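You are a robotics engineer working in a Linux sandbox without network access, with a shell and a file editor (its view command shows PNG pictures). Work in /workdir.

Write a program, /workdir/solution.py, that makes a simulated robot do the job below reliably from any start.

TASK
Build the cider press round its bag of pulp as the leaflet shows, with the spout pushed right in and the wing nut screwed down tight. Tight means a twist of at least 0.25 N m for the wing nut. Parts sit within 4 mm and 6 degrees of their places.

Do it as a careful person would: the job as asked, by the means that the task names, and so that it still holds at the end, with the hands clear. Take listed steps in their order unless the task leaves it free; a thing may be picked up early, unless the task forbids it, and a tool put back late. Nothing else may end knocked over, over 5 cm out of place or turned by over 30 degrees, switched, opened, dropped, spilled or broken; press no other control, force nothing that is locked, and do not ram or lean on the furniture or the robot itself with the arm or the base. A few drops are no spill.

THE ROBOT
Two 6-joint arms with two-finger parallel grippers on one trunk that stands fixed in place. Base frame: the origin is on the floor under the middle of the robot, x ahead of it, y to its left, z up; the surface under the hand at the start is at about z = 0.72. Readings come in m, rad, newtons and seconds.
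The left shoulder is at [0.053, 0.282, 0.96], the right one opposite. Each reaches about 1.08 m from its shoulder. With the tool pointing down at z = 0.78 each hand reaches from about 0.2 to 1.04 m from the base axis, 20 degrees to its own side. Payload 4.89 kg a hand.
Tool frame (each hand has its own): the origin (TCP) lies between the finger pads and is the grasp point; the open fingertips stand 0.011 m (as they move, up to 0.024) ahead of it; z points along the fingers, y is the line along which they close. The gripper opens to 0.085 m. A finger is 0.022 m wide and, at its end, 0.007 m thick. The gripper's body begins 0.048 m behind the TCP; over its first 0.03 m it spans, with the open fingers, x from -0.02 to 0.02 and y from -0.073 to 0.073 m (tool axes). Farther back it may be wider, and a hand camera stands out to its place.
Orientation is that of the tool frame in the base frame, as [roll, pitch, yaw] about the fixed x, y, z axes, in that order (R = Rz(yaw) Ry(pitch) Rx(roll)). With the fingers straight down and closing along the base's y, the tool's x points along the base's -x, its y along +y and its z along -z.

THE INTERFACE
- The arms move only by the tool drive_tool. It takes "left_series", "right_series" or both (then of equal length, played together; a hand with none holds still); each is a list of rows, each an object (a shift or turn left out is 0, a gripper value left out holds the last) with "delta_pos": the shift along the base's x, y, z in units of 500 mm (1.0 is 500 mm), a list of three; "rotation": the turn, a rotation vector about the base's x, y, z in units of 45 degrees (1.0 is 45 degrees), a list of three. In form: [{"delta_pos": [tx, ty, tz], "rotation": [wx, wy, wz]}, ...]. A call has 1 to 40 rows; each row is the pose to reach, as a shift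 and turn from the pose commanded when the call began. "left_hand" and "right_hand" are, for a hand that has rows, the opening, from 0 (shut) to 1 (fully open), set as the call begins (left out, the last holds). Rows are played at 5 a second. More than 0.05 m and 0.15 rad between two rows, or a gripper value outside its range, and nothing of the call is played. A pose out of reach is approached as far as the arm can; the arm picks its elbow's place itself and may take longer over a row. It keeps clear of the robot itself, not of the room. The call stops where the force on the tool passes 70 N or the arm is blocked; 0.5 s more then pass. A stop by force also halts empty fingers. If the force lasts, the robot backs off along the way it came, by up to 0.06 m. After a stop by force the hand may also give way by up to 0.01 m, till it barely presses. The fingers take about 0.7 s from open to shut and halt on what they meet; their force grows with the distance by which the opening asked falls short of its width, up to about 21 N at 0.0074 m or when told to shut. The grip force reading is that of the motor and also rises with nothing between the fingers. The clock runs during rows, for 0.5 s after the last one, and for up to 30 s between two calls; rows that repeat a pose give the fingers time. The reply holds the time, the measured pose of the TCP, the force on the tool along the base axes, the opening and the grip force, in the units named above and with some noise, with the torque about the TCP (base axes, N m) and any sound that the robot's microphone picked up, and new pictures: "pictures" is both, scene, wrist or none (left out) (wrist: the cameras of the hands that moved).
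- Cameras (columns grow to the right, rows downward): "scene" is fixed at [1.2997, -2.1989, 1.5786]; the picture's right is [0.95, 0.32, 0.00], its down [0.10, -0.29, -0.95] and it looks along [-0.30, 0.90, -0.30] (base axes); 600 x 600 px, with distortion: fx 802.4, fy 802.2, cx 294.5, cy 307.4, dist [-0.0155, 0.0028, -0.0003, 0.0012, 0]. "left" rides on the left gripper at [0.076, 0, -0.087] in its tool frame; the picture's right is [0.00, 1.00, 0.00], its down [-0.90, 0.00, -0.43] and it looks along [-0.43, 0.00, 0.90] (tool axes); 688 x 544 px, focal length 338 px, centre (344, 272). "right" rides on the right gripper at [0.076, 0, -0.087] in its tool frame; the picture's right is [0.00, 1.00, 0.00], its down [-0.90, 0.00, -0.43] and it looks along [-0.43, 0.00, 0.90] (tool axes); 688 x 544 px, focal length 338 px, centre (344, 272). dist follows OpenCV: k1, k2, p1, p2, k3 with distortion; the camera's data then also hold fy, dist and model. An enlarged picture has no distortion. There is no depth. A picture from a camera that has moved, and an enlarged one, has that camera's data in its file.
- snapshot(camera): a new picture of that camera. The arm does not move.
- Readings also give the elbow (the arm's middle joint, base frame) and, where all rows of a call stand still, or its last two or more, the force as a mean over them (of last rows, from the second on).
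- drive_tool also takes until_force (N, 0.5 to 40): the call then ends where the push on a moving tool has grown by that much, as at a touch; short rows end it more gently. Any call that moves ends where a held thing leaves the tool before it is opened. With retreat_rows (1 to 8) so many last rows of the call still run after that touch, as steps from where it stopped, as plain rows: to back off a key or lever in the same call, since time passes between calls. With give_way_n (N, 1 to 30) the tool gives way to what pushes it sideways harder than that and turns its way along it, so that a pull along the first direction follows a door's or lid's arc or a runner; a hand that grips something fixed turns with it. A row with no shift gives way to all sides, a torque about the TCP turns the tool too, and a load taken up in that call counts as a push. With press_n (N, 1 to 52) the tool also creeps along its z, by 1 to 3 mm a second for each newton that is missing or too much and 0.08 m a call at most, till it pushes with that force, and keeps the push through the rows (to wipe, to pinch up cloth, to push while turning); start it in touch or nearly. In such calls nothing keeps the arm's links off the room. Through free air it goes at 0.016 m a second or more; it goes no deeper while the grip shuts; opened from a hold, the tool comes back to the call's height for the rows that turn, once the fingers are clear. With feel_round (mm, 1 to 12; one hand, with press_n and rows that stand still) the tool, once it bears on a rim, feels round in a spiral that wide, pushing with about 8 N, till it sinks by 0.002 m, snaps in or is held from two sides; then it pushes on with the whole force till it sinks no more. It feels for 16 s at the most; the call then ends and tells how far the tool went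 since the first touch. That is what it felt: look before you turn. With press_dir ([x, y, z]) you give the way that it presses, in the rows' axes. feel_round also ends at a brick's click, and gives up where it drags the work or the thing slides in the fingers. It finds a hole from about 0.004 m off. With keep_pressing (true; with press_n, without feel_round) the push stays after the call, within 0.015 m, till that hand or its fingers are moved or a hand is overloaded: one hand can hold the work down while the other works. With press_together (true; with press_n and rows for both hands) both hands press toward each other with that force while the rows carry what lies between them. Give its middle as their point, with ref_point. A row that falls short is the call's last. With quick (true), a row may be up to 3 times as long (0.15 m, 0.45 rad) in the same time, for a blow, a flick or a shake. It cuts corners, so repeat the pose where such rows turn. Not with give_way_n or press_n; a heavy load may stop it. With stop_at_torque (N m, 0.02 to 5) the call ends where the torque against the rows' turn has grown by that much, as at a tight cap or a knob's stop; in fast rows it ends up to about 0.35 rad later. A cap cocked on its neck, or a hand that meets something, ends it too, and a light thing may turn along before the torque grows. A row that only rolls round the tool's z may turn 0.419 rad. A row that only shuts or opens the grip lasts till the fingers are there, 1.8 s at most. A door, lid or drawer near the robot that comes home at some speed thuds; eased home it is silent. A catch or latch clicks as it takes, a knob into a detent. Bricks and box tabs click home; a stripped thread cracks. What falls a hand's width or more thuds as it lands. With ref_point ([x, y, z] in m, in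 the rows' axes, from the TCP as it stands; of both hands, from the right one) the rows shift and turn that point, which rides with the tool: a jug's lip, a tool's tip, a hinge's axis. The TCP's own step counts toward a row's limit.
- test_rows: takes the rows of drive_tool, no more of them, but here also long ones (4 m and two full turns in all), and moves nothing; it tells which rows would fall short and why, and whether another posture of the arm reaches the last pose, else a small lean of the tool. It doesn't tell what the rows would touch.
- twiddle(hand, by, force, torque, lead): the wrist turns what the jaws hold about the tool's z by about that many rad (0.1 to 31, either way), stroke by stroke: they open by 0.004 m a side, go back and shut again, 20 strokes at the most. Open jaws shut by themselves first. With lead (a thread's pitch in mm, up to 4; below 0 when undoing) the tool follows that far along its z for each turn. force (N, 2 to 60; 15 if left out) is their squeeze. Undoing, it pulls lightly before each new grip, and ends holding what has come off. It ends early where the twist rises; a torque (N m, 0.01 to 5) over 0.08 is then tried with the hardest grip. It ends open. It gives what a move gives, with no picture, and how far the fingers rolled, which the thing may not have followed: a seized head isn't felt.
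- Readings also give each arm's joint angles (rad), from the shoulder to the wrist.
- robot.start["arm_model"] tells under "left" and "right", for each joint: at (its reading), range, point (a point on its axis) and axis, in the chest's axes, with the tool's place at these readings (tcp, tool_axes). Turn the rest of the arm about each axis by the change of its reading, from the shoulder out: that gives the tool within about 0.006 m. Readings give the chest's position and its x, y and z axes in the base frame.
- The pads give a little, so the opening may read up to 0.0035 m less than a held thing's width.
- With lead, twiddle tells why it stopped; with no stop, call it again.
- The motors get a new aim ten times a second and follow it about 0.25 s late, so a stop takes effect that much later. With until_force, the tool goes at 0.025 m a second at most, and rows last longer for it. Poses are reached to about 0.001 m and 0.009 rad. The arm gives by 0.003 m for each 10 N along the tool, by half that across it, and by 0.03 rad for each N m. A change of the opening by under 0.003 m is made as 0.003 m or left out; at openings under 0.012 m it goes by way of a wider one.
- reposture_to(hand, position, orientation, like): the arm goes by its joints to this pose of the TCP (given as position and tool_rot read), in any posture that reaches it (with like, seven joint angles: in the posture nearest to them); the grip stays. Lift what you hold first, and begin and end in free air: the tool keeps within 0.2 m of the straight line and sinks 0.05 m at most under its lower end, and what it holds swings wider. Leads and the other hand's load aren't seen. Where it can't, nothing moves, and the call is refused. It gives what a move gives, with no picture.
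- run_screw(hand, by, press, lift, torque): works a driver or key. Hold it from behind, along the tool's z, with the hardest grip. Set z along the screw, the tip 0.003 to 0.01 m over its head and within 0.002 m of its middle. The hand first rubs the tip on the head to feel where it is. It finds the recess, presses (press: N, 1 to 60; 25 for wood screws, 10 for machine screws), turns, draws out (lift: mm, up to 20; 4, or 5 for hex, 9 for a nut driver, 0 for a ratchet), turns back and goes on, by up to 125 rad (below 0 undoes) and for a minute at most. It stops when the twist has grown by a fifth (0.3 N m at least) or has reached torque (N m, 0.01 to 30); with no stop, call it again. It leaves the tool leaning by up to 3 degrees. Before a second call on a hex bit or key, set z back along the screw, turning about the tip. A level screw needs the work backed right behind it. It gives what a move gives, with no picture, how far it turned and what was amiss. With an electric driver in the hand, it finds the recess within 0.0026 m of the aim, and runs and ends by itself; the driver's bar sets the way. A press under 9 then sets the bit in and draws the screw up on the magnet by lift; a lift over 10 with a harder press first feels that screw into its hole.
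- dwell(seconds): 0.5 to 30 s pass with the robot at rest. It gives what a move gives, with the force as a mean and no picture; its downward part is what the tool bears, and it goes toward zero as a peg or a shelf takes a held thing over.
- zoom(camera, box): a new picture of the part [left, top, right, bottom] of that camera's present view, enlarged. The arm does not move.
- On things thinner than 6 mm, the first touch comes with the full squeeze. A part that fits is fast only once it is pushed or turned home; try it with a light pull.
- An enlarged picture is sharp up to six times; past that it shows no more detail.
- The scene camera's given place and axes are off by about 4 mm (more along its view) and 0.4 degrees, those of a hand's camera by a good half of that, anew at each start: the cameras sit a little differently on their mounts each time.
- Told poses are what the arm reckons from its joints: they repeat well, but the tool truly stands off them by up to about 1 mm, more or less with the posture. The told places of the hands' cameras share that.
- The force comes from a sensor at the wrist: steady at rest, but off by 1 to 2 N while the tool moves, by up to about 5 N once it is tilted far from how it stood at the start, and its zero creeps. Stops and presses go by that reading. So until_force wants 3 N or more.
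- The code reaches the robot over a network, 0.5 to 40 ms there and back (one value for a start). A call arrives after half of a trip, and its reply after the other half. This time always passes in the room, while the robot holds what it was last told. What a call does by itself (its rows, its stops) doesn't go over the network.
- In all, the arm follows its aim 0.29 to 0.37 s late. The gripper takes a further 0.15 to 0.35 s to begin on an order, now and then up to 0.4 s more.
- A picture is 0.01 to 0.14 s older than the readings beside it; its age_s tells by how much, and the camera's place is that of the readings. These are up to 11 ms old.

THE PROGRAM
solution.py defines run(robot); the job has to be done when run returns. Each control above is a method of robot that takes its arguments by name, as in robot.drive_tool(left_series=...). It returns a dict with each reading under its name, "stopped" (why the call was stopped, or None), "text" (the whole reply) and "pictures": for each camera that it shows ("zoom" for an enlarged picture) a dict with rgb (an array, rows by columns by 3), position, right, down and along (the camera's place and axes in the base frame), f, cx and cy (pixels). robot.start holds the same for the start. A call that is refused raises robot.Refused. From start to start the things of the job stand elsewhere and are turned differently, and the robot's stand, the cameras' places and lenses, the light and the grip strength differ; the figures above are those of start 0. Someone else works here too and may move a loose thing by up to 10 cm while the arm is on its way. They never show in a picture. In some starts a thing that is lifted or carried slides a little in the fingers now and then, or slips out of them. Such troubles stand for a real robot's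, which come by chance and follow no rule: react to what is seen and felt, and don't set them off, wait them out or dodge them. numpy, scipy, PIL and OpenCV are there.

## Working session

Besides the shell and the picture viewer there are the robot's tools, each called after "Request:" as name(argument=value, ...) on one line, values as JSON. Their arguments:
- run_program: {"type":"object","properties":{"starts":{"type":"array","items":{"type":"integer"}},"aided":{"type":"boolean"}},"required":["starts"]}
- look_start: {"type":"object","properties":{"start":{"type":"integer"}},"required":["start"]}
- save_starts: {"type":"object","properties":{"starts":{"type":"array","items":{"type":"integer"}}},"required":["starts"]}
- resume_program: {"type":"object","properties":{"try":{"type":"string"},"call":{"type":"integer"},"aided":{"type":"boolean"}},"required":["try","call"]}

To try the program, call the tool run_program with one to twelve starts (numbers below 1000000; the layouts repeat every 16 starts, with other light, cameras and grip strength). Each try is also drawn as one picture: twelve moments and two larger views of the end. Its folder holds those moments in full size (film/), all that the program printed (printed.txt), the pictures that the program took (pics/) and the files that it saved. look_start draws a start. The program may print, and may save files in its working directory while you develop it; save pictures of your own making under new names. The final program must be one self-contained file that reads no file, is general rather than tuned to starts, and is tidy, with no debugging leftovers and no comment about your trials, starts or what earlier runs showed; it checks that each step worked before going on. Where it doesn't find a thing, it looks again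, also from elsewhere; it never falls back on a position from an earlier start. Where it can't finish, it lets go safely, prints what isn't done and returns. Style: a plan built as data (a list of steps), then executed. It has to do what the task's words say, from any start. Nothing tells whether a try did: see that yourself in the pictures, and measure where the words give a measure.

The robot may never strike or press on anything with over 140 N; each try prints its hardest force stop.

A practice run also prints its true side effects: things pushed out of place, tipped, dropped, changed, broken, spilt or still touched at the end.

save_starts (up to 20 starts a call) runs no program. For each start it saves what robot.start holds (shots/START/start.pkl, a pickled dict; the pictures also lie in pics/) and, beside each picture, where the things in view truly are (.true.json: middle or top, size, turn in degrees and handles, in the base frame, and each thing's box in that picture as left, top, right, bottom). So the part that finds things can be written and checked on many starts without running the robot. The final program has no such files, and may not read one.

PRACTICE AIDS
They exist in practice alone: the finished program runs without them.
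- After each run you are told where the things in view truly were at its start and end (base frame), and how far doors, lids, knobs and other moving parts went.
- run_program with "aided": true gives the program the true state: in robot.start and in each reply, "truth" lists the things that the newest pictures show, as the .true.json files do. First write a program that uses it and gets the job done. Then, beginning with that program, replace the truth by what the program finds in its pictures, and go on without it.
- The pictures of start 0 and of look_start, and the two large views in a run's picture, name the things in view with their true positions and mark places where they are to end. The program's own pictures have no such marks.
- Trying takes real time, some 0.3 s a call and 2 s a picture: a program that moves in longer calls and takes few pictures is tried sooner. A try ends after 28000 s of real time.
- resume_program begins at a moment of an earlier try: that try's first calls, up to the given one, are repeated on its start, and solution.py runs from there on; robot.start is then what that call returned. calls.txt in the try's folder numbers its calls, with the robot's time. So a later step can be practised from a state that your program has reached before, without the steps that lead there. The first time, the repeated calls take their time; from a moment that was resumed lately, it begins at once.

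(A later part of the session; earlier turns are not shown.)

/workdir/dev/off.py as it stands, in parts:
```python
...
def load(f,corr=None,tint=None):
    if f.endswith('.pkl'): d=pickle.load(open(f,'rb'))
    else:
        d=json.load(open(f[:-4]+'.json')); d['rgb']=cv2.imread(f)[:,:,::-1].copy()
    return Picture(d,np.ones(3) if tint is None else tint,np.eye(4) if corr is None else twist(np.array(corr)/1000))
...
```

View /workdir/pics/m1.png

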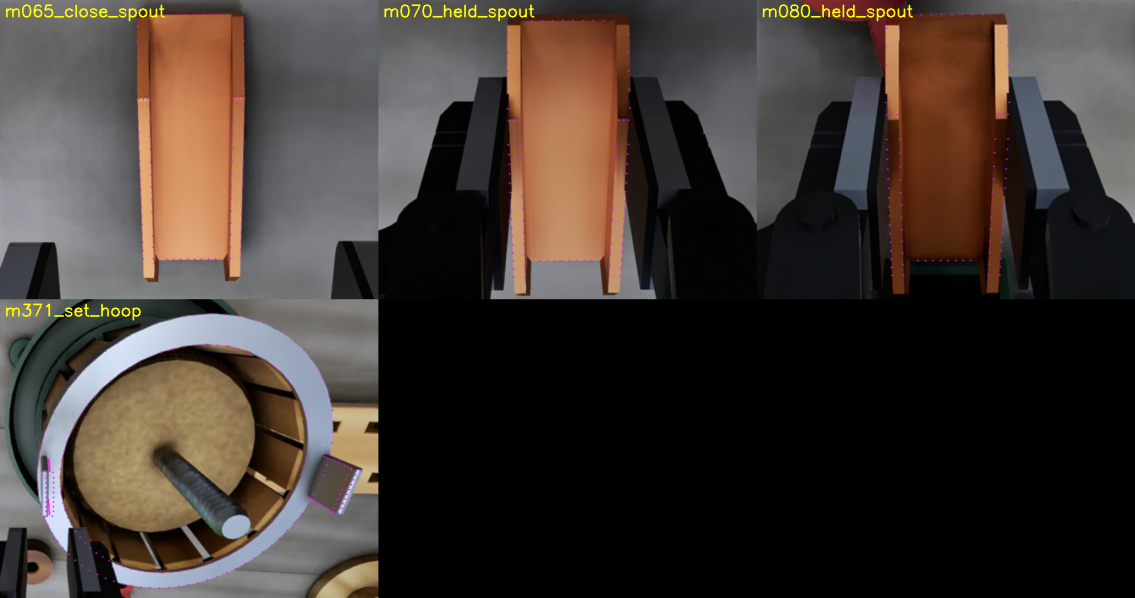

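```bash
cd /workdir && grep -h "confirm\|lower" runs/011_start0/log.txt | cut -c1-130; grep -h "load\|fingers" runs/011_start0/log.txt | tail -12 | cut -c1-150; python - <<'E'
import pickle,numpy as np
p=pickle.load(open('/workdir/dev/pos.pkl','rb'))
names=sorted({k[0] for k in p}); print(names)
for l in range(16): print(l,[(n,np.round(p[(n,l)],3).tolist()) for n in names if (n,l) in p])
E
```

```text
[135] lower stave [0.3, -0.2, 0.3, 1.3, -4.0, 2.4] [0.2, 0.3, 1.0]
[138] confirm stave 0.9286 [-0.2, -0.4, 1.2, -0.0, -0.0, -2.8]
[152] lower stave [-0.8, 0.3, -0.2, -0.5, 1.5, 0.9] [0.8, 0.1, 1.1]
[155] confirm stave 0.9286 [-0.1, -0.9, 0.5, -0.0, 0.0, 1.3]
[168] lower stave [0.8, 0.4, -0.2, 2.5, -4.5, 3.3] [0.1, -0.1, 1.1]
[171] confirm stave 0.9286 [-0.1, -0.5, 0.5, -0.0, -0.0, 3.3]
[185] lower stave [-0.2, 0.2, 0.8, 1.2, 2.1, 4.3] [0.1, 0.4, -0.1]
[188] confirm stave 0.9286 [-0.3, -0.8, 1.7, -0.0, -0.0, 3.9]
[202] lower stave [0.2, 0.1, 0.2, -1.7, 1.9, 0.7] [0.0, -0.1, 1.4]
[205] confirm stave 0.9286 [-0.1, -0.2, 0.7, -0.0, -0.0, 2.3]
[219] lower stave [-0.5, 0.8, -0.0, 4.7, -1.6, -3.2] [0.3, -0.6, 1.7]
[222] confirm stave 0.9286 [0.2, 0.2, 0.1, -0.0, 0.0, -0.2]
[236] lower stave [0.1, 0.2, -0.1, 1.3, -4.3, 2.4] [0.3, 0.5, 1.7]
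[239] confirm stave 0.9286 [-0.1, -0.3, 0.6, -0.0, -0.0, 1.6]
[254] lower stave [0.0, 0.2, 0.2, 5.8, -3.2, 1.1] [0.6, 0.3, 1.0]
[257] confirm stave 0.9286 [-0.3, 0.2, 0.4, -0.0, -0.0, 0.2]
[271] lower stave [-0.3, 0.0, 0.4, 1.4, 2.1, 2.0] [0.3, 0.6, 0.7]
[274] confirm stave 0.9286 [0.5, -0.6, 1.1, -0.0, 0.0, -0.3]
[287] lower stave [-0.0, 0.9, 0.4, 5.8, -1.6, -2.5] [0.4, 0.2, 0.7]
[290] confirm stave 0.9286 [-0.2, -0.7, 1.1, -0.0, 0.0, -5.9]
[303] lower stave [1.1, -0.2, 0.4, 0.5, -5.7, 1.8] [0.5, 0.5, 0.5]
[306] confirm stave 0.9286 [0.6, -1.3, 1.3, -0.0, -0.0, -2.3]
[319] lower stave [0.1, 0.5, 0.2, 3.9, 2.6, 0.6] [0.4, 0.3, -0.1]
[322] confirm stave 0.9286 [-0.1, -1.4, 1.3, -0.0, -0.0, -5.1]
[335] lower stave [0.4, 0.1, 0.1, 0.9, -0.6, 1.4] [0.9, 0.5, 0.3]
[338] confirm stave 0.9286 [-0.4, -0.7, 1.3, -0.0, -0.0, -5.4]
[352] lower stave [0.2, -0.7, 0.0, -2.4, 1.6, 1.9] [0.5, 0.6, 0.9]
[355] confirm stave 1.0 [-0.6, -1.4, 1.8, -0.0, -0.0, -1.0]
[368] lower hoop [0.2, 1.2, -1.0, 3.7, -2.6, -1.7] [0.5, 0.0, -2.6]
[371] confirm hoop 0.8812 [0.2, 1.3, 0.0, 0.0, -0.0, 1.3]
[386] lower plate [0.0, 0.0, 2.8, -2.1, -3.3, 0.9] [-0.7, -0.6, 3.4]
[389] confirm plate 0.7829 [0.1, -0.0, 2.8, -0.0, -0.0, -6.4]
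[403] lower block [-0.7, -0.5, 3.0, -2.1, 4.8, 5.3] [0.5, 0.2, 1.1]
[406] confirm block 0.8875 [-0.5, -0.3, 2.9, -0.0, -0.0, 0.4]
[420] lower washer [-0.2, -0.5, 3.2, -1.2, 0.4, 2.2] [-0.2, 1.1, 0.2]
[423] confirm washer 0.8875 [-0.3, -0.6, 3.7, -0.0, -0.0, -0.4]
[329] load stave 0.0099 0.6905 [-0.1, 0.5, -0.1, 0.6, -6.2, -0.1] part [-0.5, 0.8, 0.1, 6.2, -0.6, 0.1]
[331] load stave 0.0099 0.4881 [0.2, -0.9, -0.2, 2.2, -5.9, -3.9] part [1.2, 0.5, 0.2, 5.9, -2.2, 3.9]
[345] load stave 0.0099 0.4881 [0.6, 0.4, -0.0, 1.3, 19.1, -1.6] part [-0.2, -2.8, 0.1, -19.1, -1.3, 1.6]
[348] load stave 0.0099 0.6071 [0.8, -0.6, -0.1, 2.0, -8.6, -2.6] part [0.9, 0.2, 0.1, 8.6, -2.0, 2.6]
[362] load hoop 0.0041 0.2375 [0.0, 2.0, 0.1, 17.5, -4.6, -0.1] part [-1.5, 0.1, -1.4, 4.6, -17.5, 0.1]
[364] load hoop 0.0041 0.2292 [-0.1, 2.5, -0.2, 18.2, -5.7, 0.5] part [-1.9, 0.3, -1.2, 5.7, -18.2, -0.5]
[379] load plate 0.0449 0.8421 [1.4, 1.0, -3.3, 0.3, -1.6, -2.3] part [-2.8, 1.0, 2.1, -1.5, -1.6, 1.8]
[381] load plate 0.0449 0.8158 [2.0, 0.4, -3.5, 0.2, -1.3, -1.2] part [-3.5, 0.3, 1.9, -0.8, -1.3, 0.9]
[396] load block 0.0541 0.775 [0.0, 1.2, 0.2, 0.6, -0.1, 0.1] part [-0.0, 1.2, -0.2, -0.6, -0.1, -0.1]
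[398] load block 0.0541 0.8875 [0.7, 0.8, 0.0, 0.5, -4.2, 0.1] part [-0.6, 0.8, -0.0, -0.5, -4.2, -0.1]
[414] load washer 0.0411 0.575 [-0.1, 0.2, -0.2, -0.3, -3.3, 0.0] part [0.2, 0.2, 0.2, 0.3, -3.3, -0.0]
[416] load washer 0.0411 0.8625 [0.3, -0.9, -0.5, -0.4, -9.6, -0.1] part [-0.2, -0.9, 0.5, 0.4, -9.6, 0.1]
['block', 'hoop', 'nut', 'pan', 'plate', 'rack', 'spout', 'washer']
0 [('block', [[1.0, 0.0, -0.0, 0.674], [-0.0, 1.0, -0.0, -0.153], [0.0, 0.0, 1.0, 0.72], [0.0, 0.0, 0.0, 1.0]]), ('hoop', [[1.0, -0.002, 0.0, 0.697], [0.002, 1.0, 0.0, -0.426], [-0.0, -0.0, 1.0, 0.72], [0.0, 0.0, 0.0, 1.0]]), ('nut', [[1.0, 0.02, 0.0, 0.688], [-0.02, 1.0, -0.0, -0.039], [-0.0, 0.0, 1.0, 0.72], [0.0, 0.0, 0.0, 1.0]]), ('pan', [[1.0, -0.0, -0.0, 0.475], [0.0, 1.0, 0.0, -0.074], [0.0, -0.0, 1.0, 0.72], [0.0, 0.0, 0.0, 1.0]]), ('plate', [[1.0, -0.0, -0.0, 0.706], [0.0, 1.0, -0.0, 0.312], [0.0, 0.0, 1.0, 0.72], [0.0, 0.0, 0.0, 1.0]]), ('rack', [[-0.998, 0.055, -0.0, 0.494], [-0.055, -0.998, -0.0, 0.197], [-0.0, -0.0, 1.0, 0.72], [0.0, 0.0, 0.0, 1.0]]), ('spout', [[1.0, 0.003, 0.0, 0.718], [-0.003, 1.0, 0.0, 0.039], [-0.0, -0.0, 1.0, 0.72], [0.0, 0.0, 0.0, 1.0]]), ('washer', [[1.0, 0.019, -0.0, 0.738], [-0.019, 1.0, 0.0, -0.227], [0.0, -0.0, 1.0, 0.72], [0.0, 0.0, 0.0, 1.0]])]
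1 [('block', [[1.0, -0.001, -0.0, 0.642], [0.001, 1.0, 0.0, -0.419], [0.0, -0.0, 1.0, 0.72], [0.0, 0.0, 0.0, 1.0]]), ('hoop', [[1.0, -0.0, -0.0, 0.689], [0.0, 1.0, 0.0, -0.583], [0.0, -0.0, 1.0, 0.72], [0.0, 0.0, 0.0, 1.0]]), ('nut', [[1.0, 0.007, -0.0, 0.801], [-0.007, 1.0, -0.0, 0.066], [0.0, 0.0, 1.0, 0.72], [0.0, 0.0, 0.0, 1.0]]), ('pan', [[1.0, -0.0, -0.0, 0.566], [0.0, 1.0, -0.0, -0.142], [0.0, 0.0, 1.0, 0.72], [0.0, 0.0, 0.0, 1.0]]), ('plate', [[1.0, -0.0, -0.0, 0.703], [0.0, 1.0, 0.0, 0.279], [0.0, -0.0, 1.0, 0.72], [0.0, 0.0, 0.0, 1.0]]), ('rack', [[-0.883, 0.47, -0.0, 0.501], [-0.47, -0.883, 0.0, 0.17], [0.0, 0.0, 1.0, 0.72], [0.0, 0.0, 0.0, 1.0]]), ('spout', [[0.758, 0.652, 0.0, 0.655], [-0.652, 0.758, -0.0, 0.053], [-0.0, 0.0, 1.0, 0.72], [0.0, 0.0, 0.0, 1.0]]), ('washer', [[1.0, -0.008, -0.0, 0.744], [0.008, 1.0, 0.0, -0.415], [0.0, -0.0, 1.0, 0.72], [0.0, 0.0, 0.0, 1.0]])]
2 [('block', [[1.0, -0.004, -0.0, 0.637], [0.004, 1.0, -0.0, -0.123], [0.0, 0.0, 1.0, 0.72], [0.0, 0.0, 0.0, 1.0]]), ('hoop', [[1.0, 0.0, -0.0, 0.762], [-0.0, 1.0, 0.0, -0.372], [0.0, -0.0, 1.0, 0.72], [0.0, 0.0, 0.0, 1.0]]), ('nut', [[1.0, -0.006, 0.0, 0.827], [0.006, 1.0, -0.0, 0.018], [-0.0, 0.0, 1.0, 0.72], [0.0, 0.0, 0.0, 1.0]]), ('pan', [[1.0, -0.01, -0.0, 0.444], [0.01, 1.0, 0.0, -0.085], [0.0, -0.0, 1.0, 0.72], [0.0, 0.0, 0.0, 1.0]]), ('plate', [[1.0, 0.0, -0.0, 0.711], [-0.0, 1.0, -0.0, 0.151], [0.0, 0.0, 1.0, 0.72], [0.0, 0.0, 0.0, 1.0]]), ('rack', [[-1.0, -0.023, 0.0, 0.553], [0.023, -1.0, -0.0, 0.2], [0.0, -0.0, 1.0, 0.72], [0.0, 0.0, 0.0, 1.0]]), ('spout', [[1.0, -0.013, -0.0, 0.787], [0.013, 1.0, -0.0, -0.079], [0.0, 0.0, 1.0, 0.72], [0.0, 0.0, 0.0, 1.0]]), ('washer', [[1.0, -0.0, 0.0, 0.484], [0.0, 1.0, 0.0, -0.36], [-0.0, -0.0, 1.0, 0.72], [0.0, 0.0, 0.0, 1.0]])]
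3 [('block', [[1.0, 0.007, -0.0, 0.753], [-0.007, 1.0, 0.0, -0.095], [0.0, -0.0, 1.0, 0.72], [0.0, 0.0, 0.0, 1.0]]), ('hoop', [[1.0, -0.0, -0.0, 0.705], [0.0, 1.0, 0.0, -0.547], [0.0, -0.0, 1.0, 0.72], [0.0, 0.0, 0.0, 1.0]]), ('nut', [[1.0, -0.01, -0.0, 0.782], [0.01, 1.0, 0.0, 0.019], [0.0, -0.0, 1.0, 0.72], [0.0, 0.0, 0.0, 1.0]]), ('pan', [[1.0, 0.0, -0.0, 0.539], [-0.0, 1.0, -0.0, -0.146], [0.0, 0.0, 1.0, 0.72], [0.0, 0.0, 0.0, 1.0]]), ('plate', [[1.0, 0.0, -0.0, 0.729], [-0.0, 1.0, -0.0, 0.277], [0.0, 0.0, 1.0, 0.72], [0.0, 0.0, 0.0, 1.0]]), ('rack', [[0.902, 0.432, -0.0, 0.467], [-0.432, 0.902, -0.0, 0.18], [-0.0, 0.0, 1.0, 0.72], [0.0, 0.0, 0.0, 1.0]]), ('spout', [[-0.956, -0.294, -0.0, 0.685], [0.294, -0.956, 0.0, 0.124], [-0.0, -0.0, 1.0, 0.72], [0.0, 0.0, 0.0, 1.0]]), ('washer', [[1.0, 0.0, -0.0, 0.715], [-0.0, 1.0, -0.0, -0.231], [0.0, 0.0, 1.0, 0.72], [0.0, 0.0, 0.0, 1.0]])]
4 [('block', [[1.0, -0.028, -0.0, 0.716], [0.028, 1.0, -0.0, -0.248], [0.0, 0.0, 1.0, 0.72], [0.0, 0.0, 0.0, 1.0]]), ('hoop', [[1.0, 0.0, -0.0, 0.752], [-0.0, 1.0, 0.0, -0.585], [0.0, -0.0, 1.0, 0.72], [0.0, 0.0, 0.0, 1.0]]), ('nut', [[1.0, 0.012, 0.0, 0.725], [-0.012, 1.0, 0.0, -0.01], [-0.0, -0.0, 1.0, 0.72], [0.0, 0.0, 0.0, 1.0]]), ('pan', [[1.0, -0.0, -0.0, 0.49], [0.0, 1.0, -0.0, -0.174], [0.0, 0.0, 1.0, 0.72], [0.0, 0.0, 0.0, 1.0]]), ('plate', [[1.0, 0.0, -0.0, 0.667], [-0.0, 1.0, 0.0, 0.324], [0.0, -0.0, 1.0, 0.72], [0.0, 0.0, 0.0, 1.0]]), ('rack', [[0.928, 0.372, 0.0, 0.457], [-0.372, 0.928, 0.0, 0.148], [0.0, -0.0, 1.0, 0.72], [0.0, 0.0, 0.0, 1.0]]), ('spout', [[-0.958, -0.286, -0.0, 0.77], [0.286, -0.958, 0.0, -0.103], [-0.0, 0.0, 1.0, 0.72], [0.0, 0.0, 0.0, 1.0]]), ('washer', [[1.0, 0.026, -0.0, 0.809], [-0.026, 1.0, -0.0, -0.172], [0.0, 0.0, 1.0, 0.72], [0.0, 0.0, 0.0, 1.0]])]
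5 [('block', [[1.0, -0.009, -0.0, 0.675], [0.009, 1.0, -0.0, -0.286], [0.0, 0.0, 1.0, 0.72], [0.0, 0.0, 0.0, 1.0]]), ('hoop', [[1.0, 0.002, -0.0, 0.723], [-0.002, 1.0, 0.0, -0.544], [0.0, -0.0, 1.0, 0.72], [0.0, 0.0, 0.0, 1.0]]), ('nut', [[1.0, -0.016, -0.0, 0.703], [0.016, 1.0, 0.0, -0.048], [0.0, -0.0, 1.0, 0.72], [0.0, 0.0, 0.0, 1.0]]), ('pan', [[1.0, 0.0, -0.0, 0.512], [-0.0, 1.0, -0.0, -0.192], [0.0, 0.0, 1.0, 0.72], [0.0, 0.0, 0.0, 1.0]]), ('plate', [[1.0, -0.001, 0.0, 0.722], [0.001, 1.0, 0.0, 0.273], [-0.0, -0.0, 1.0, 0.72], [0.0, 0.0, 0.0, 1.0]]), ('rack', [[0.997, 0.071, -0.0, 0.527], [-0.071, 0.997, -0.0, -0.488], [-0.0, 0.0, 1.0, 0.72], [0.0, 0.0, 0.0, 1.0]]), ('spout', [[-0.918, -0.396, -0.0, 0.618], [0.396, -0.918, 0.0, 0.032], [-0.0, 0.0, 1.0, 0.72], [0.0, 0.0, 0.0, 1.0]]), ('washer', [[1.0, 0.0, 0.0, 0.414], [-0.0, 1.0, 0.0, -0.36], [-0.0, -0.0, 1.0, 0.72], [0.0, 0.0, 0.0, 1.0]])]
6 [('block', [[1.0, -0.0, -0.0, 0.632], [0.0, 1.0, 0.0, -0.342], [0.0, -0.0, 1.0, 0.72], [0.0, 0.0, 0.0, 1.0]]), ('hoop', [[1.0, -0.0, -0.0, 0.713], [0.0, 1.0, 0.0, -0.526], [0.0, -0.0, 1.0, 0.72], [0.0, 0.0, 0.0, 1.0]]), ('nut', [[1.0, 0.017, -0.0, 0.782], [-0.017, 1.0, -0.0, -0.032], [0.0, 0.0, 1.0, 0.72], [0.0, 0.0, 0.0, 1.0]]), ('pan', [[1.0, 0.002, -0.0, 0.555], [-0.002, 1.0, -0.0, -0.144], [0.0, 0.0, 1.0, 0.72], [0.0, 0.0, 0.0, 1.0]]), ('plate', [[1.0, -0.0, -0.0, 0.757], [0.0, 1.0, -0.0, 0.287], [0.0, 0.0, 1.0, 0.72], [0.0, 0.0, 0.0, 1.0]]), ('rack', [[0.932, -0.363, -0.0, 0.47], [0.363, 0.932, -0.0, 0.124], [0.0, 0.0, 1.0, 0.72], [0.0, 0.0, 0.0, 1.0]]), ('spout', [[0.189, -0.982, -0.0, 0.698], [0.982, 0.189, 0.0, 0.036], [-0.0, -0.0, 1.0, 0.72], [0.0, 0.0, 0.0, 1.0]]), ('washer', [[1.0, -0.0, -0.0, 0.762], [0.0, 1.0, -0.0, 0.292], [0.0, 0.0, 1.0, 0.72], [0.0, 0.0, 0.0, 1.0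]])]
7 [('block', [[1.0, -0.0, -0.0, 0.779], [0.0, 1.0, 0.0, -0.333], [0.0, -0.0, 1.0, 0.72], [0.0, 0.0, 0.0, 1.0]]), ('hoop', [[1.0, -0.0, -0.0, 0.706], [0.0, 1.0, 0.0, -0.632], [0.0, -0.0, 1.0, 0.72], [0.0, 0.0, 0.0, 1.0]]), ('nut', [[1.0, -0.01, 0.0, 0.812], [0.01, 1.0, 0.0, 0.152], [-0.0, -0.0, 1.0, 0.72], [0.0, 0.0, 0.0, 1.0]]), ('pan', [[1.0, 0.008, -0.0, 0.584], [-0.008, 1.0, -0.0, -0.157], [0.0, 0.0, 1.0, 0.72], [0.0, 0.0, 0.0, 1.0]]), ('plate', [[1.0, 0.001, 0.0, 0.608], [-0.001, 1.0, -0.0, 0.105], [-0.0, 0.0, 1.0, 0.72], [0.0, 0.0, 0.0, 1.0]]), ('rack', [[0.957, -0.29, 0.0, 0.485], [0.29, 0.957, -0.0, -0.446], [0.0, 0.0, 1.0, 0.72], [0.0, 0.0, 0.0, 1.0]]), ('spout', [[0.827, 0.563, 0.0, 0.616], [-0.563, 0.827, -0.0, 0.353], [-0.0, 0.0, 1.0, 0.72], [0.0, 0.0, 0.0, 1.0]]), ('washer', [[1.0, -0.0, -0.0, 0.718], [0.0, 1.0, 0.0, -0.456], [0.0, -0.0, 1.0, 0.72], [0.0, 0.0, 0.0, 1.0]])]
8 [('block', [[1.0, 0.004, -0.0, 0.799], [-0.004, 1.0, 0.0, -0.304], [0.0, -0.0, 1.0, 0.72], [0.0, 0.0, 0.0, 1.0]]), ('hoop', [[1.0, -0.001, -0.0, 0.716], [0.001, 1.0, -0.0, -0.463], [0.0, 0.0, 1.0, 0.72], [0.0, 0.0, 0.0, 1.0]]), ('nut', [[1.0, 0.016, -0.0, 0.713], [-0.016, 1.0, 0.0, 0.155], [0.0, -0.0, 1.0, 0.72], [0.0, 0.0, 0.0, 1.0]]), ('pan', [[1.0, -0.002, 0.0, 0.519], [0.002, 1.0, -0.0, -0.132], [-0.0, 0.0, 1.0, 0.72], [0.0, 0.0, 0.0, 1.0]]), ('plate', [[1.0, 0.0, -0.0, 0.719], [-0.0, 1.0, -0.0, 0.33], [0.0, 0.0, 1.0, 0.72], [0.0, 0.0, 0.0, 1.0]]), ('rack', [[0.878, -0.479, -0.0, 0.492], [0.479, 0.878, 0.0, 0.159], [-0.0, -0.0, 1.0, 0.72], [0.0, 0.0, 0.0, 1.0]]), ('spout', [[-0.75, 0.661, -0.0, 0.75], [-0.661, -0.75, -0.0, 0.013], [-0.0, -0.0, 1.0, 0.72], [0.0, 0.0, 0.0, 1.0]]), ('washer', [[1.0, 0.031, -0.0, 0.791], [-0.031, 1.0, 0.0, -0.054], [0.0, -0.0, 1.0, 0.72], [0.0, 0.0,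 0.0, 1.0]])]
9 [('block', [[1.0, -0.014, -0.0, 0.785], [0.014, 1.0, 0.0, -0.364], [0.0, -0.0, 1.0, 0.72], [0.0, 0.0, 0.0, 1.0]]), ('hoop', [[1.0, 0.0, -0.0, 0.725], [-0.0, 1.0, 0.0, -0.609], [0.0, -0.0, 1.0, 0.72], [0.0, 0.0, 0.0, 1.0]]), ('nut', [[1.0, -0.0, -0.0, 0.777], [0.0, 1.0, 0.0, 0.068], [0.0, -0.0, 1.0, 0.72], [0.0, 0.0, 0.0, 1.0]]), ('pan', [[1.0, -0.001, -0.0, 0.493], [0.001, 1.0, -0.0, -0.16], [0.0, 0.0, 1.0, 0.72], [0.0, 0.0, 0.0, 1.0]]), ('plate', [[1.0, -0.0, -0.0, 0.685], [0.0, 1.0, 0.0, 0.261], [0.0, -0.0, 1.0, 0.72], [0.0, 0.0, 0.0, 1.0]]), ('rack', [[-0.902, -0.431, 0.0, 0.507], [0.431, -0.902, 0.0, -0.461], [-0.0, 0.0, 1.0, 0.72], [0.0, 0.0, 0.0, 1.0]]), ('spout', [[0.687, 0.727, -0.0, 0.675], [-0.727, 0.687, 0.0, 0.089], [0.0, -0.0, 1.0, 0.72], [0.0, 0.0, 0.0, 1.0]]), ('washer', [[1.0, -0.0, -0.0, 0.76], [0.0, 1.0, 0.0, -0.172], [0.0, -0.0, 1.0, 0.72], [0.0, 0.0, 0.0, 1.0]])]
10 [('block', [[1.0, -0.006, -0.0, 0.67], [0.006, 1.0, -0.0, -0.229], [0.0, 0.0, 1.0, 0.72], [0.0, 0.0, 0.0, 1.0]]), ('hoop', [[1.0, 0.001, 0.0, 0.756], [-0.001, 1.0, -0.0, -0.431], [-0.0, 0.0, 1.0, 0.72], [0.0, 0.0, 0.0, 1.0]]), ('nut', [[1.0, -0.008, 0.0, 0.666], [0.008, 1.0, -0.0, 0.134], [-0.0, 0.0, 1.0, 0.72], [0.0, 0.0, 0.0, 1.0]]), ('pan', [[1.0, -0.001, 0.0, 0.408], [0.001, 1.0, -0.0, -0.08], [-0.0, 0.0, 1.0, 0.72], [0.0, 0.0, 0.0, 1.0]]), ('plate', [[1.0, -0.0, -0.0, 0.687], [0.0, 1.0, 0.0, 0.258], [0.0, -0.0, 1.0, 0.72], [0.0, 0.0, 0.0, 1.0]]), ('rack', [[-1.0, -0.012, 0.0, 0.554], [0.012, -1.0, -0.0, -0.333], [0.0, -0.0, 1.0, 0.72], [0.0, 0.0, 0.0, 1.0]]), ('spout', [[-0.636, -0.771, 0.0, 0.693], [0.771, -0.636, 0.0, -0.024], [0.0, 0.0, 1.0, 0.72], [0.0, 0.0, 0.0, 1.0]]), ('washer', [[1.0, 0.018, -0.0, 0.704], [-0.018, 1.0, 0.0, -0.132], [0.0, 0.0, 1.0, 0.72], [0.0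, 0.0, 0.0, 1.0]])]
11 [('block', [[1.0, 0.002, -0.0, 0.778], [-0.002, 1.0, 0.0, -0.182], [0.0, -0.0, 1.0, 0.72], [0.0, 0.0, 0.0, 1.0]]), ('hoop', [[1.0, 0.002, -0.0, 0.787], [-0.002, 1.0, -0.0, -0.332], [0.0, 0.0, 1.0, 0.72], [0.0, 0.0, 0.0, 1.0]]), ('nut', [[1.0, -0.007, -0.0, 0.762], [0.007, 1.0, 0.0, 0.315], [0.0, -0.0, 1.0, 0.72], [0.0, 0.0, 0.0, 1.0]]), ('pan', [[1.0, 0.002, -0.0, 0.428], [-0.002, 1.0, -0.0, 0.009], [0.0, 0.0, 1.0, 0.72], [0.0, 0.0, 0.0, 1.0]]), ('plate', [[1.0, 0.0, -0.0, 0.693], [-0.0, 1.0, -0.0, 0.487], [0.0, 0.0, 1.0, 0.72], [0.0, 0.0, 0.0, 1.0]]), ('rack', [[-0.917, 0.398, 0.0, 0.568], [-0.398, -0.917, -0.0, -0.341], [-0.0, -0.0, 1.0, 0.72], [0.0, 0.0, 0.0, 1.0]]), ('spout', [[0.91, 0.415, 0.0, 0.701], [-0.415, 0.91, 0.0, 0.115], [-0.0, -0.0, 1.0, 0.72], [0.0, 0.0, 0.0, 1.0]]), ('washer', [[1.0, 0.011, -0.0, 0.761], [-0.011, 1.0, 0.0, -0.04], [0.0, -0.0, 1.0, 0.72], [0.0, 0.0, 0.0, 1.0]])]
12 [('block', [[1.0, 0.006, -0.0, 0.771], [-0.006, 1.0, 0.0, -0.323], [0.0, -0.0, 1.0, 0.72], [0.0, 0.0, 0.0, 1.0]]), ('hoop', [[1.0, 0.001, -0.0, 0.768], [-0.001, 1.0, 0.0, -0.507], [0.0, -0.0, 1.0, 0.72], [0.0, 0.0, 0.0, 1.0]]), ('nut', [[1.0, 0.009, -0.0, 0.837], [-0.009, 1.0, -0.0, 0.133], [0.0, 0.0, 1.0, 0.72], [0.0, 0.0, 0.0, 1.0]]), ('pan', [[1.0, -0.0, -0.0, 0.677], [0.0, 1.0, -0.0, -0.112], [0.0, 0.0, 1.0, 0.72], [0.0, 0.0, 0.0, 1.0]]), ('plate', [[1.0, 0.0, -0.0, 0.76], [-0.0, 1.0, -0.0, 0.338], [0.0, 0.0, 1.0, 0.72], [0.0, 0.0, 0.0, 1.0]]), ('rack', [[0.987, -0.161, 0.0, 0.538], [0.161, 0.987, 0.0, 0.196], [-0.0, 0.0, 1.0, 0.72], [0.0, 0.0, 0.0, 1.0]]), ('spout', [[0.396, 0.918, 0.0, 0.663], [-0.918, 0.396, -0.0, 0.145], [-0.0, 0.0, 1.0, 0.72], [0.0, 0.0, 0.0, 1.0]]), ('washer', [[1.0, 0.008, -0.0, 0.408], [-0.008, 1.0, 0.0, -0.128], [0.0, -0.0, 1.0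, 0.72], [0.0, 0.0, 0.0, 1.0]])]
13 [('block', [[1.0, -0.014, -0.0, 0.893], [0.014, 1.0, -0.0, -0.272], [0.0, 0.0, 1.0, 0.72], [0.0, 0.0, 0.0, 1.0]]), ('hoop', [[1.0, -0.0, -0.0, 0.806], [0.0, 1.0, 0.0, -0.554], [0.0, -0.0, 1.0, 0.72], [0.0, 0.0, 0.0, 1.0]]), ('nut', [[0.997, -0.074, 0.0, 0.893], [0.074, 0.997, 0.0, -0.15], [-0.0, -0.0, 1.0, 0.72], [0.0, 0.0, 0.0, 1.0]]), ('pan', [[1.0, 0.005, -0.0, 0.676], [-0.005, 1.0, -0.0, -0.19], [0.0, 0.0, 1.0, 0.72], [0.0, 0.0, 0.0, 1.0]]), ('plate', [[1.0, 0.0, -0.0, 0.826], [-0.0, 1.0, -0.0, 0.212], [0.0, 0.0, 1.0, 0.72], [0.0, 0.0, 0.0, 1.0]]), ('rack', [[-0.966, -0.257, -0.0, 0.563], [0.257, -0.966, -0.0, 0.121], [-0.0, -0.0, 1.0, 0.72], [0.0, 0.0, 0.0, 1.0]]), ('spout', [[-0.778, 0.628, -0.0, 0.79], [-0.628, -0.778, -0.0, 0.028], [-0.0, -0.0, 1.0, 0.72], [0.0, 0.0, 0.0, 1.0]]), ('washer', [[1.0, -0.0, -0.0, 0.764], [0.0, 1.0, 0.0, -0.397], [0.0, -0.0, 1.0, 0.72], [0.0, 0.0, 0.0, 1.0]])]
14 [('block', [[1.0, 0.014, -0.0, 0.801], [-0.014, 1.0, 0.0, -0.236], [0.0, -0.0, 1.0, 0.72], [0.0, 0.0, 0.0, 1.0]]), ('hoop', [[1.0, 0.002, 0.0, 0.739], [-0.002, 1.0, 0.0, -0.5], [-0.0, -0.0, 1.0, 0.72], [0.0, 0.0, 0.0, 1.0]]), ('nut', [[1.0, -0.006, 0.0, 0.828], [0.006, 1.0, 0.0, 0.174], [-0.0, -0.0, 1.0, 0.72], [0.0, 0.0, 0.0, 1.0]]), ('pan', [[1.0, -0.001, -0.0, 0.467], [0.001, 1.0, -0.0, -0.091], [0.0, 0.0, 1.0, 0.72], [0.0, 0.0, 0.0, 1.0]]), ('plate', [[1.0, 0.001, -0.0, 0.765], [-0.001, 1.0, 0.0, 0.372], [0.0, -0.0, 1.0, 0.72], [0.0, 0.0, 0.0, 1.0]]), ('rack', [[0.94, -0.342, 0.0, 0.549], [0.342, 0.94, -0.0, 0.206], [0.0, 0.0, 1.0, 0.72], [0.0, 0.0, 0.0, 1.0]]), ('spout', [[-0.985, 0.175, -0.0, 0.739], [-0.175, -0.985, 0.0, 0.182], [-0.0, 0.0, 1.0, 0.72], [0.0, 0.0, 0.0, 1.0]]), ('washer', [[1.0, -0.018, -0.0, 0.795], [0.018, 1.0, -0.0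, -0.104], [0.0, 0.0, 1.0, 0.72], [0.0, 0.0, 0.0, 1.0]])]
15 [('block', [[1.0, -0.028, -0.0, 0.954], [0.028, 1.0, -0.0, -0.185], [0.0, 0.0, 1.0, 0.72], [0.0, 0.0, 0.0, 1.0]]), ('hoop', [[1.0, -0.001, -0.0, 0.891], [0.001, 1.0, 0.0, -0.599], [0.0, -0.0, 1.0, 0.72], [0.0, 0.0, 0.0, 1.0]]), ('nut', [[1.0, -0.004, -0.0, 0.904], [0.004, 1.0, -0.0, 0.054], [0.0, 0.0, 1.0, 0.72], [0.0, 0.0, 0.0, 1.0]]), ('pan', [[1.0, 0.001, -0.0, 0.684], [-0.001, 1.0, -0.0, -0.159], [0.0, 0.0, 1.0, 0.72], [0.0, 0.0, 0.0, 1.0]]), ('plate', [[1.0, -0.001, -0.0, 0.761], [0.001, 1.0, -0.0, 0.207], [0.0, 0.0, 1.0, 0.72], [0.0, 0.0, 0.0, 1.0]]), ('rack', [[0.997, -0.074, 0.0, 0.573], [0.074, 0.997, -0.0, 0.138], [-0.0, 0.0, 1.0, 0.72], [0.0, 0.0, 0.0, 1.0]]), ('spout', [[-0.816, -0.578, 0.0, 0.862], [0.578, -0.816, 0.0, -0.119], [-0.0, 0.0, 1.0, 0.72], [0.0, 0.0, 0.0, 1.0]]), ('washer', [[1.0, -0.0, -0.0, 0.623], [0.0, 1.0, 0.0, -0.412], [0.0, -0.0, 1.0, 0.72], [0.0, 0.0, 0.0, 1.0]])]
```

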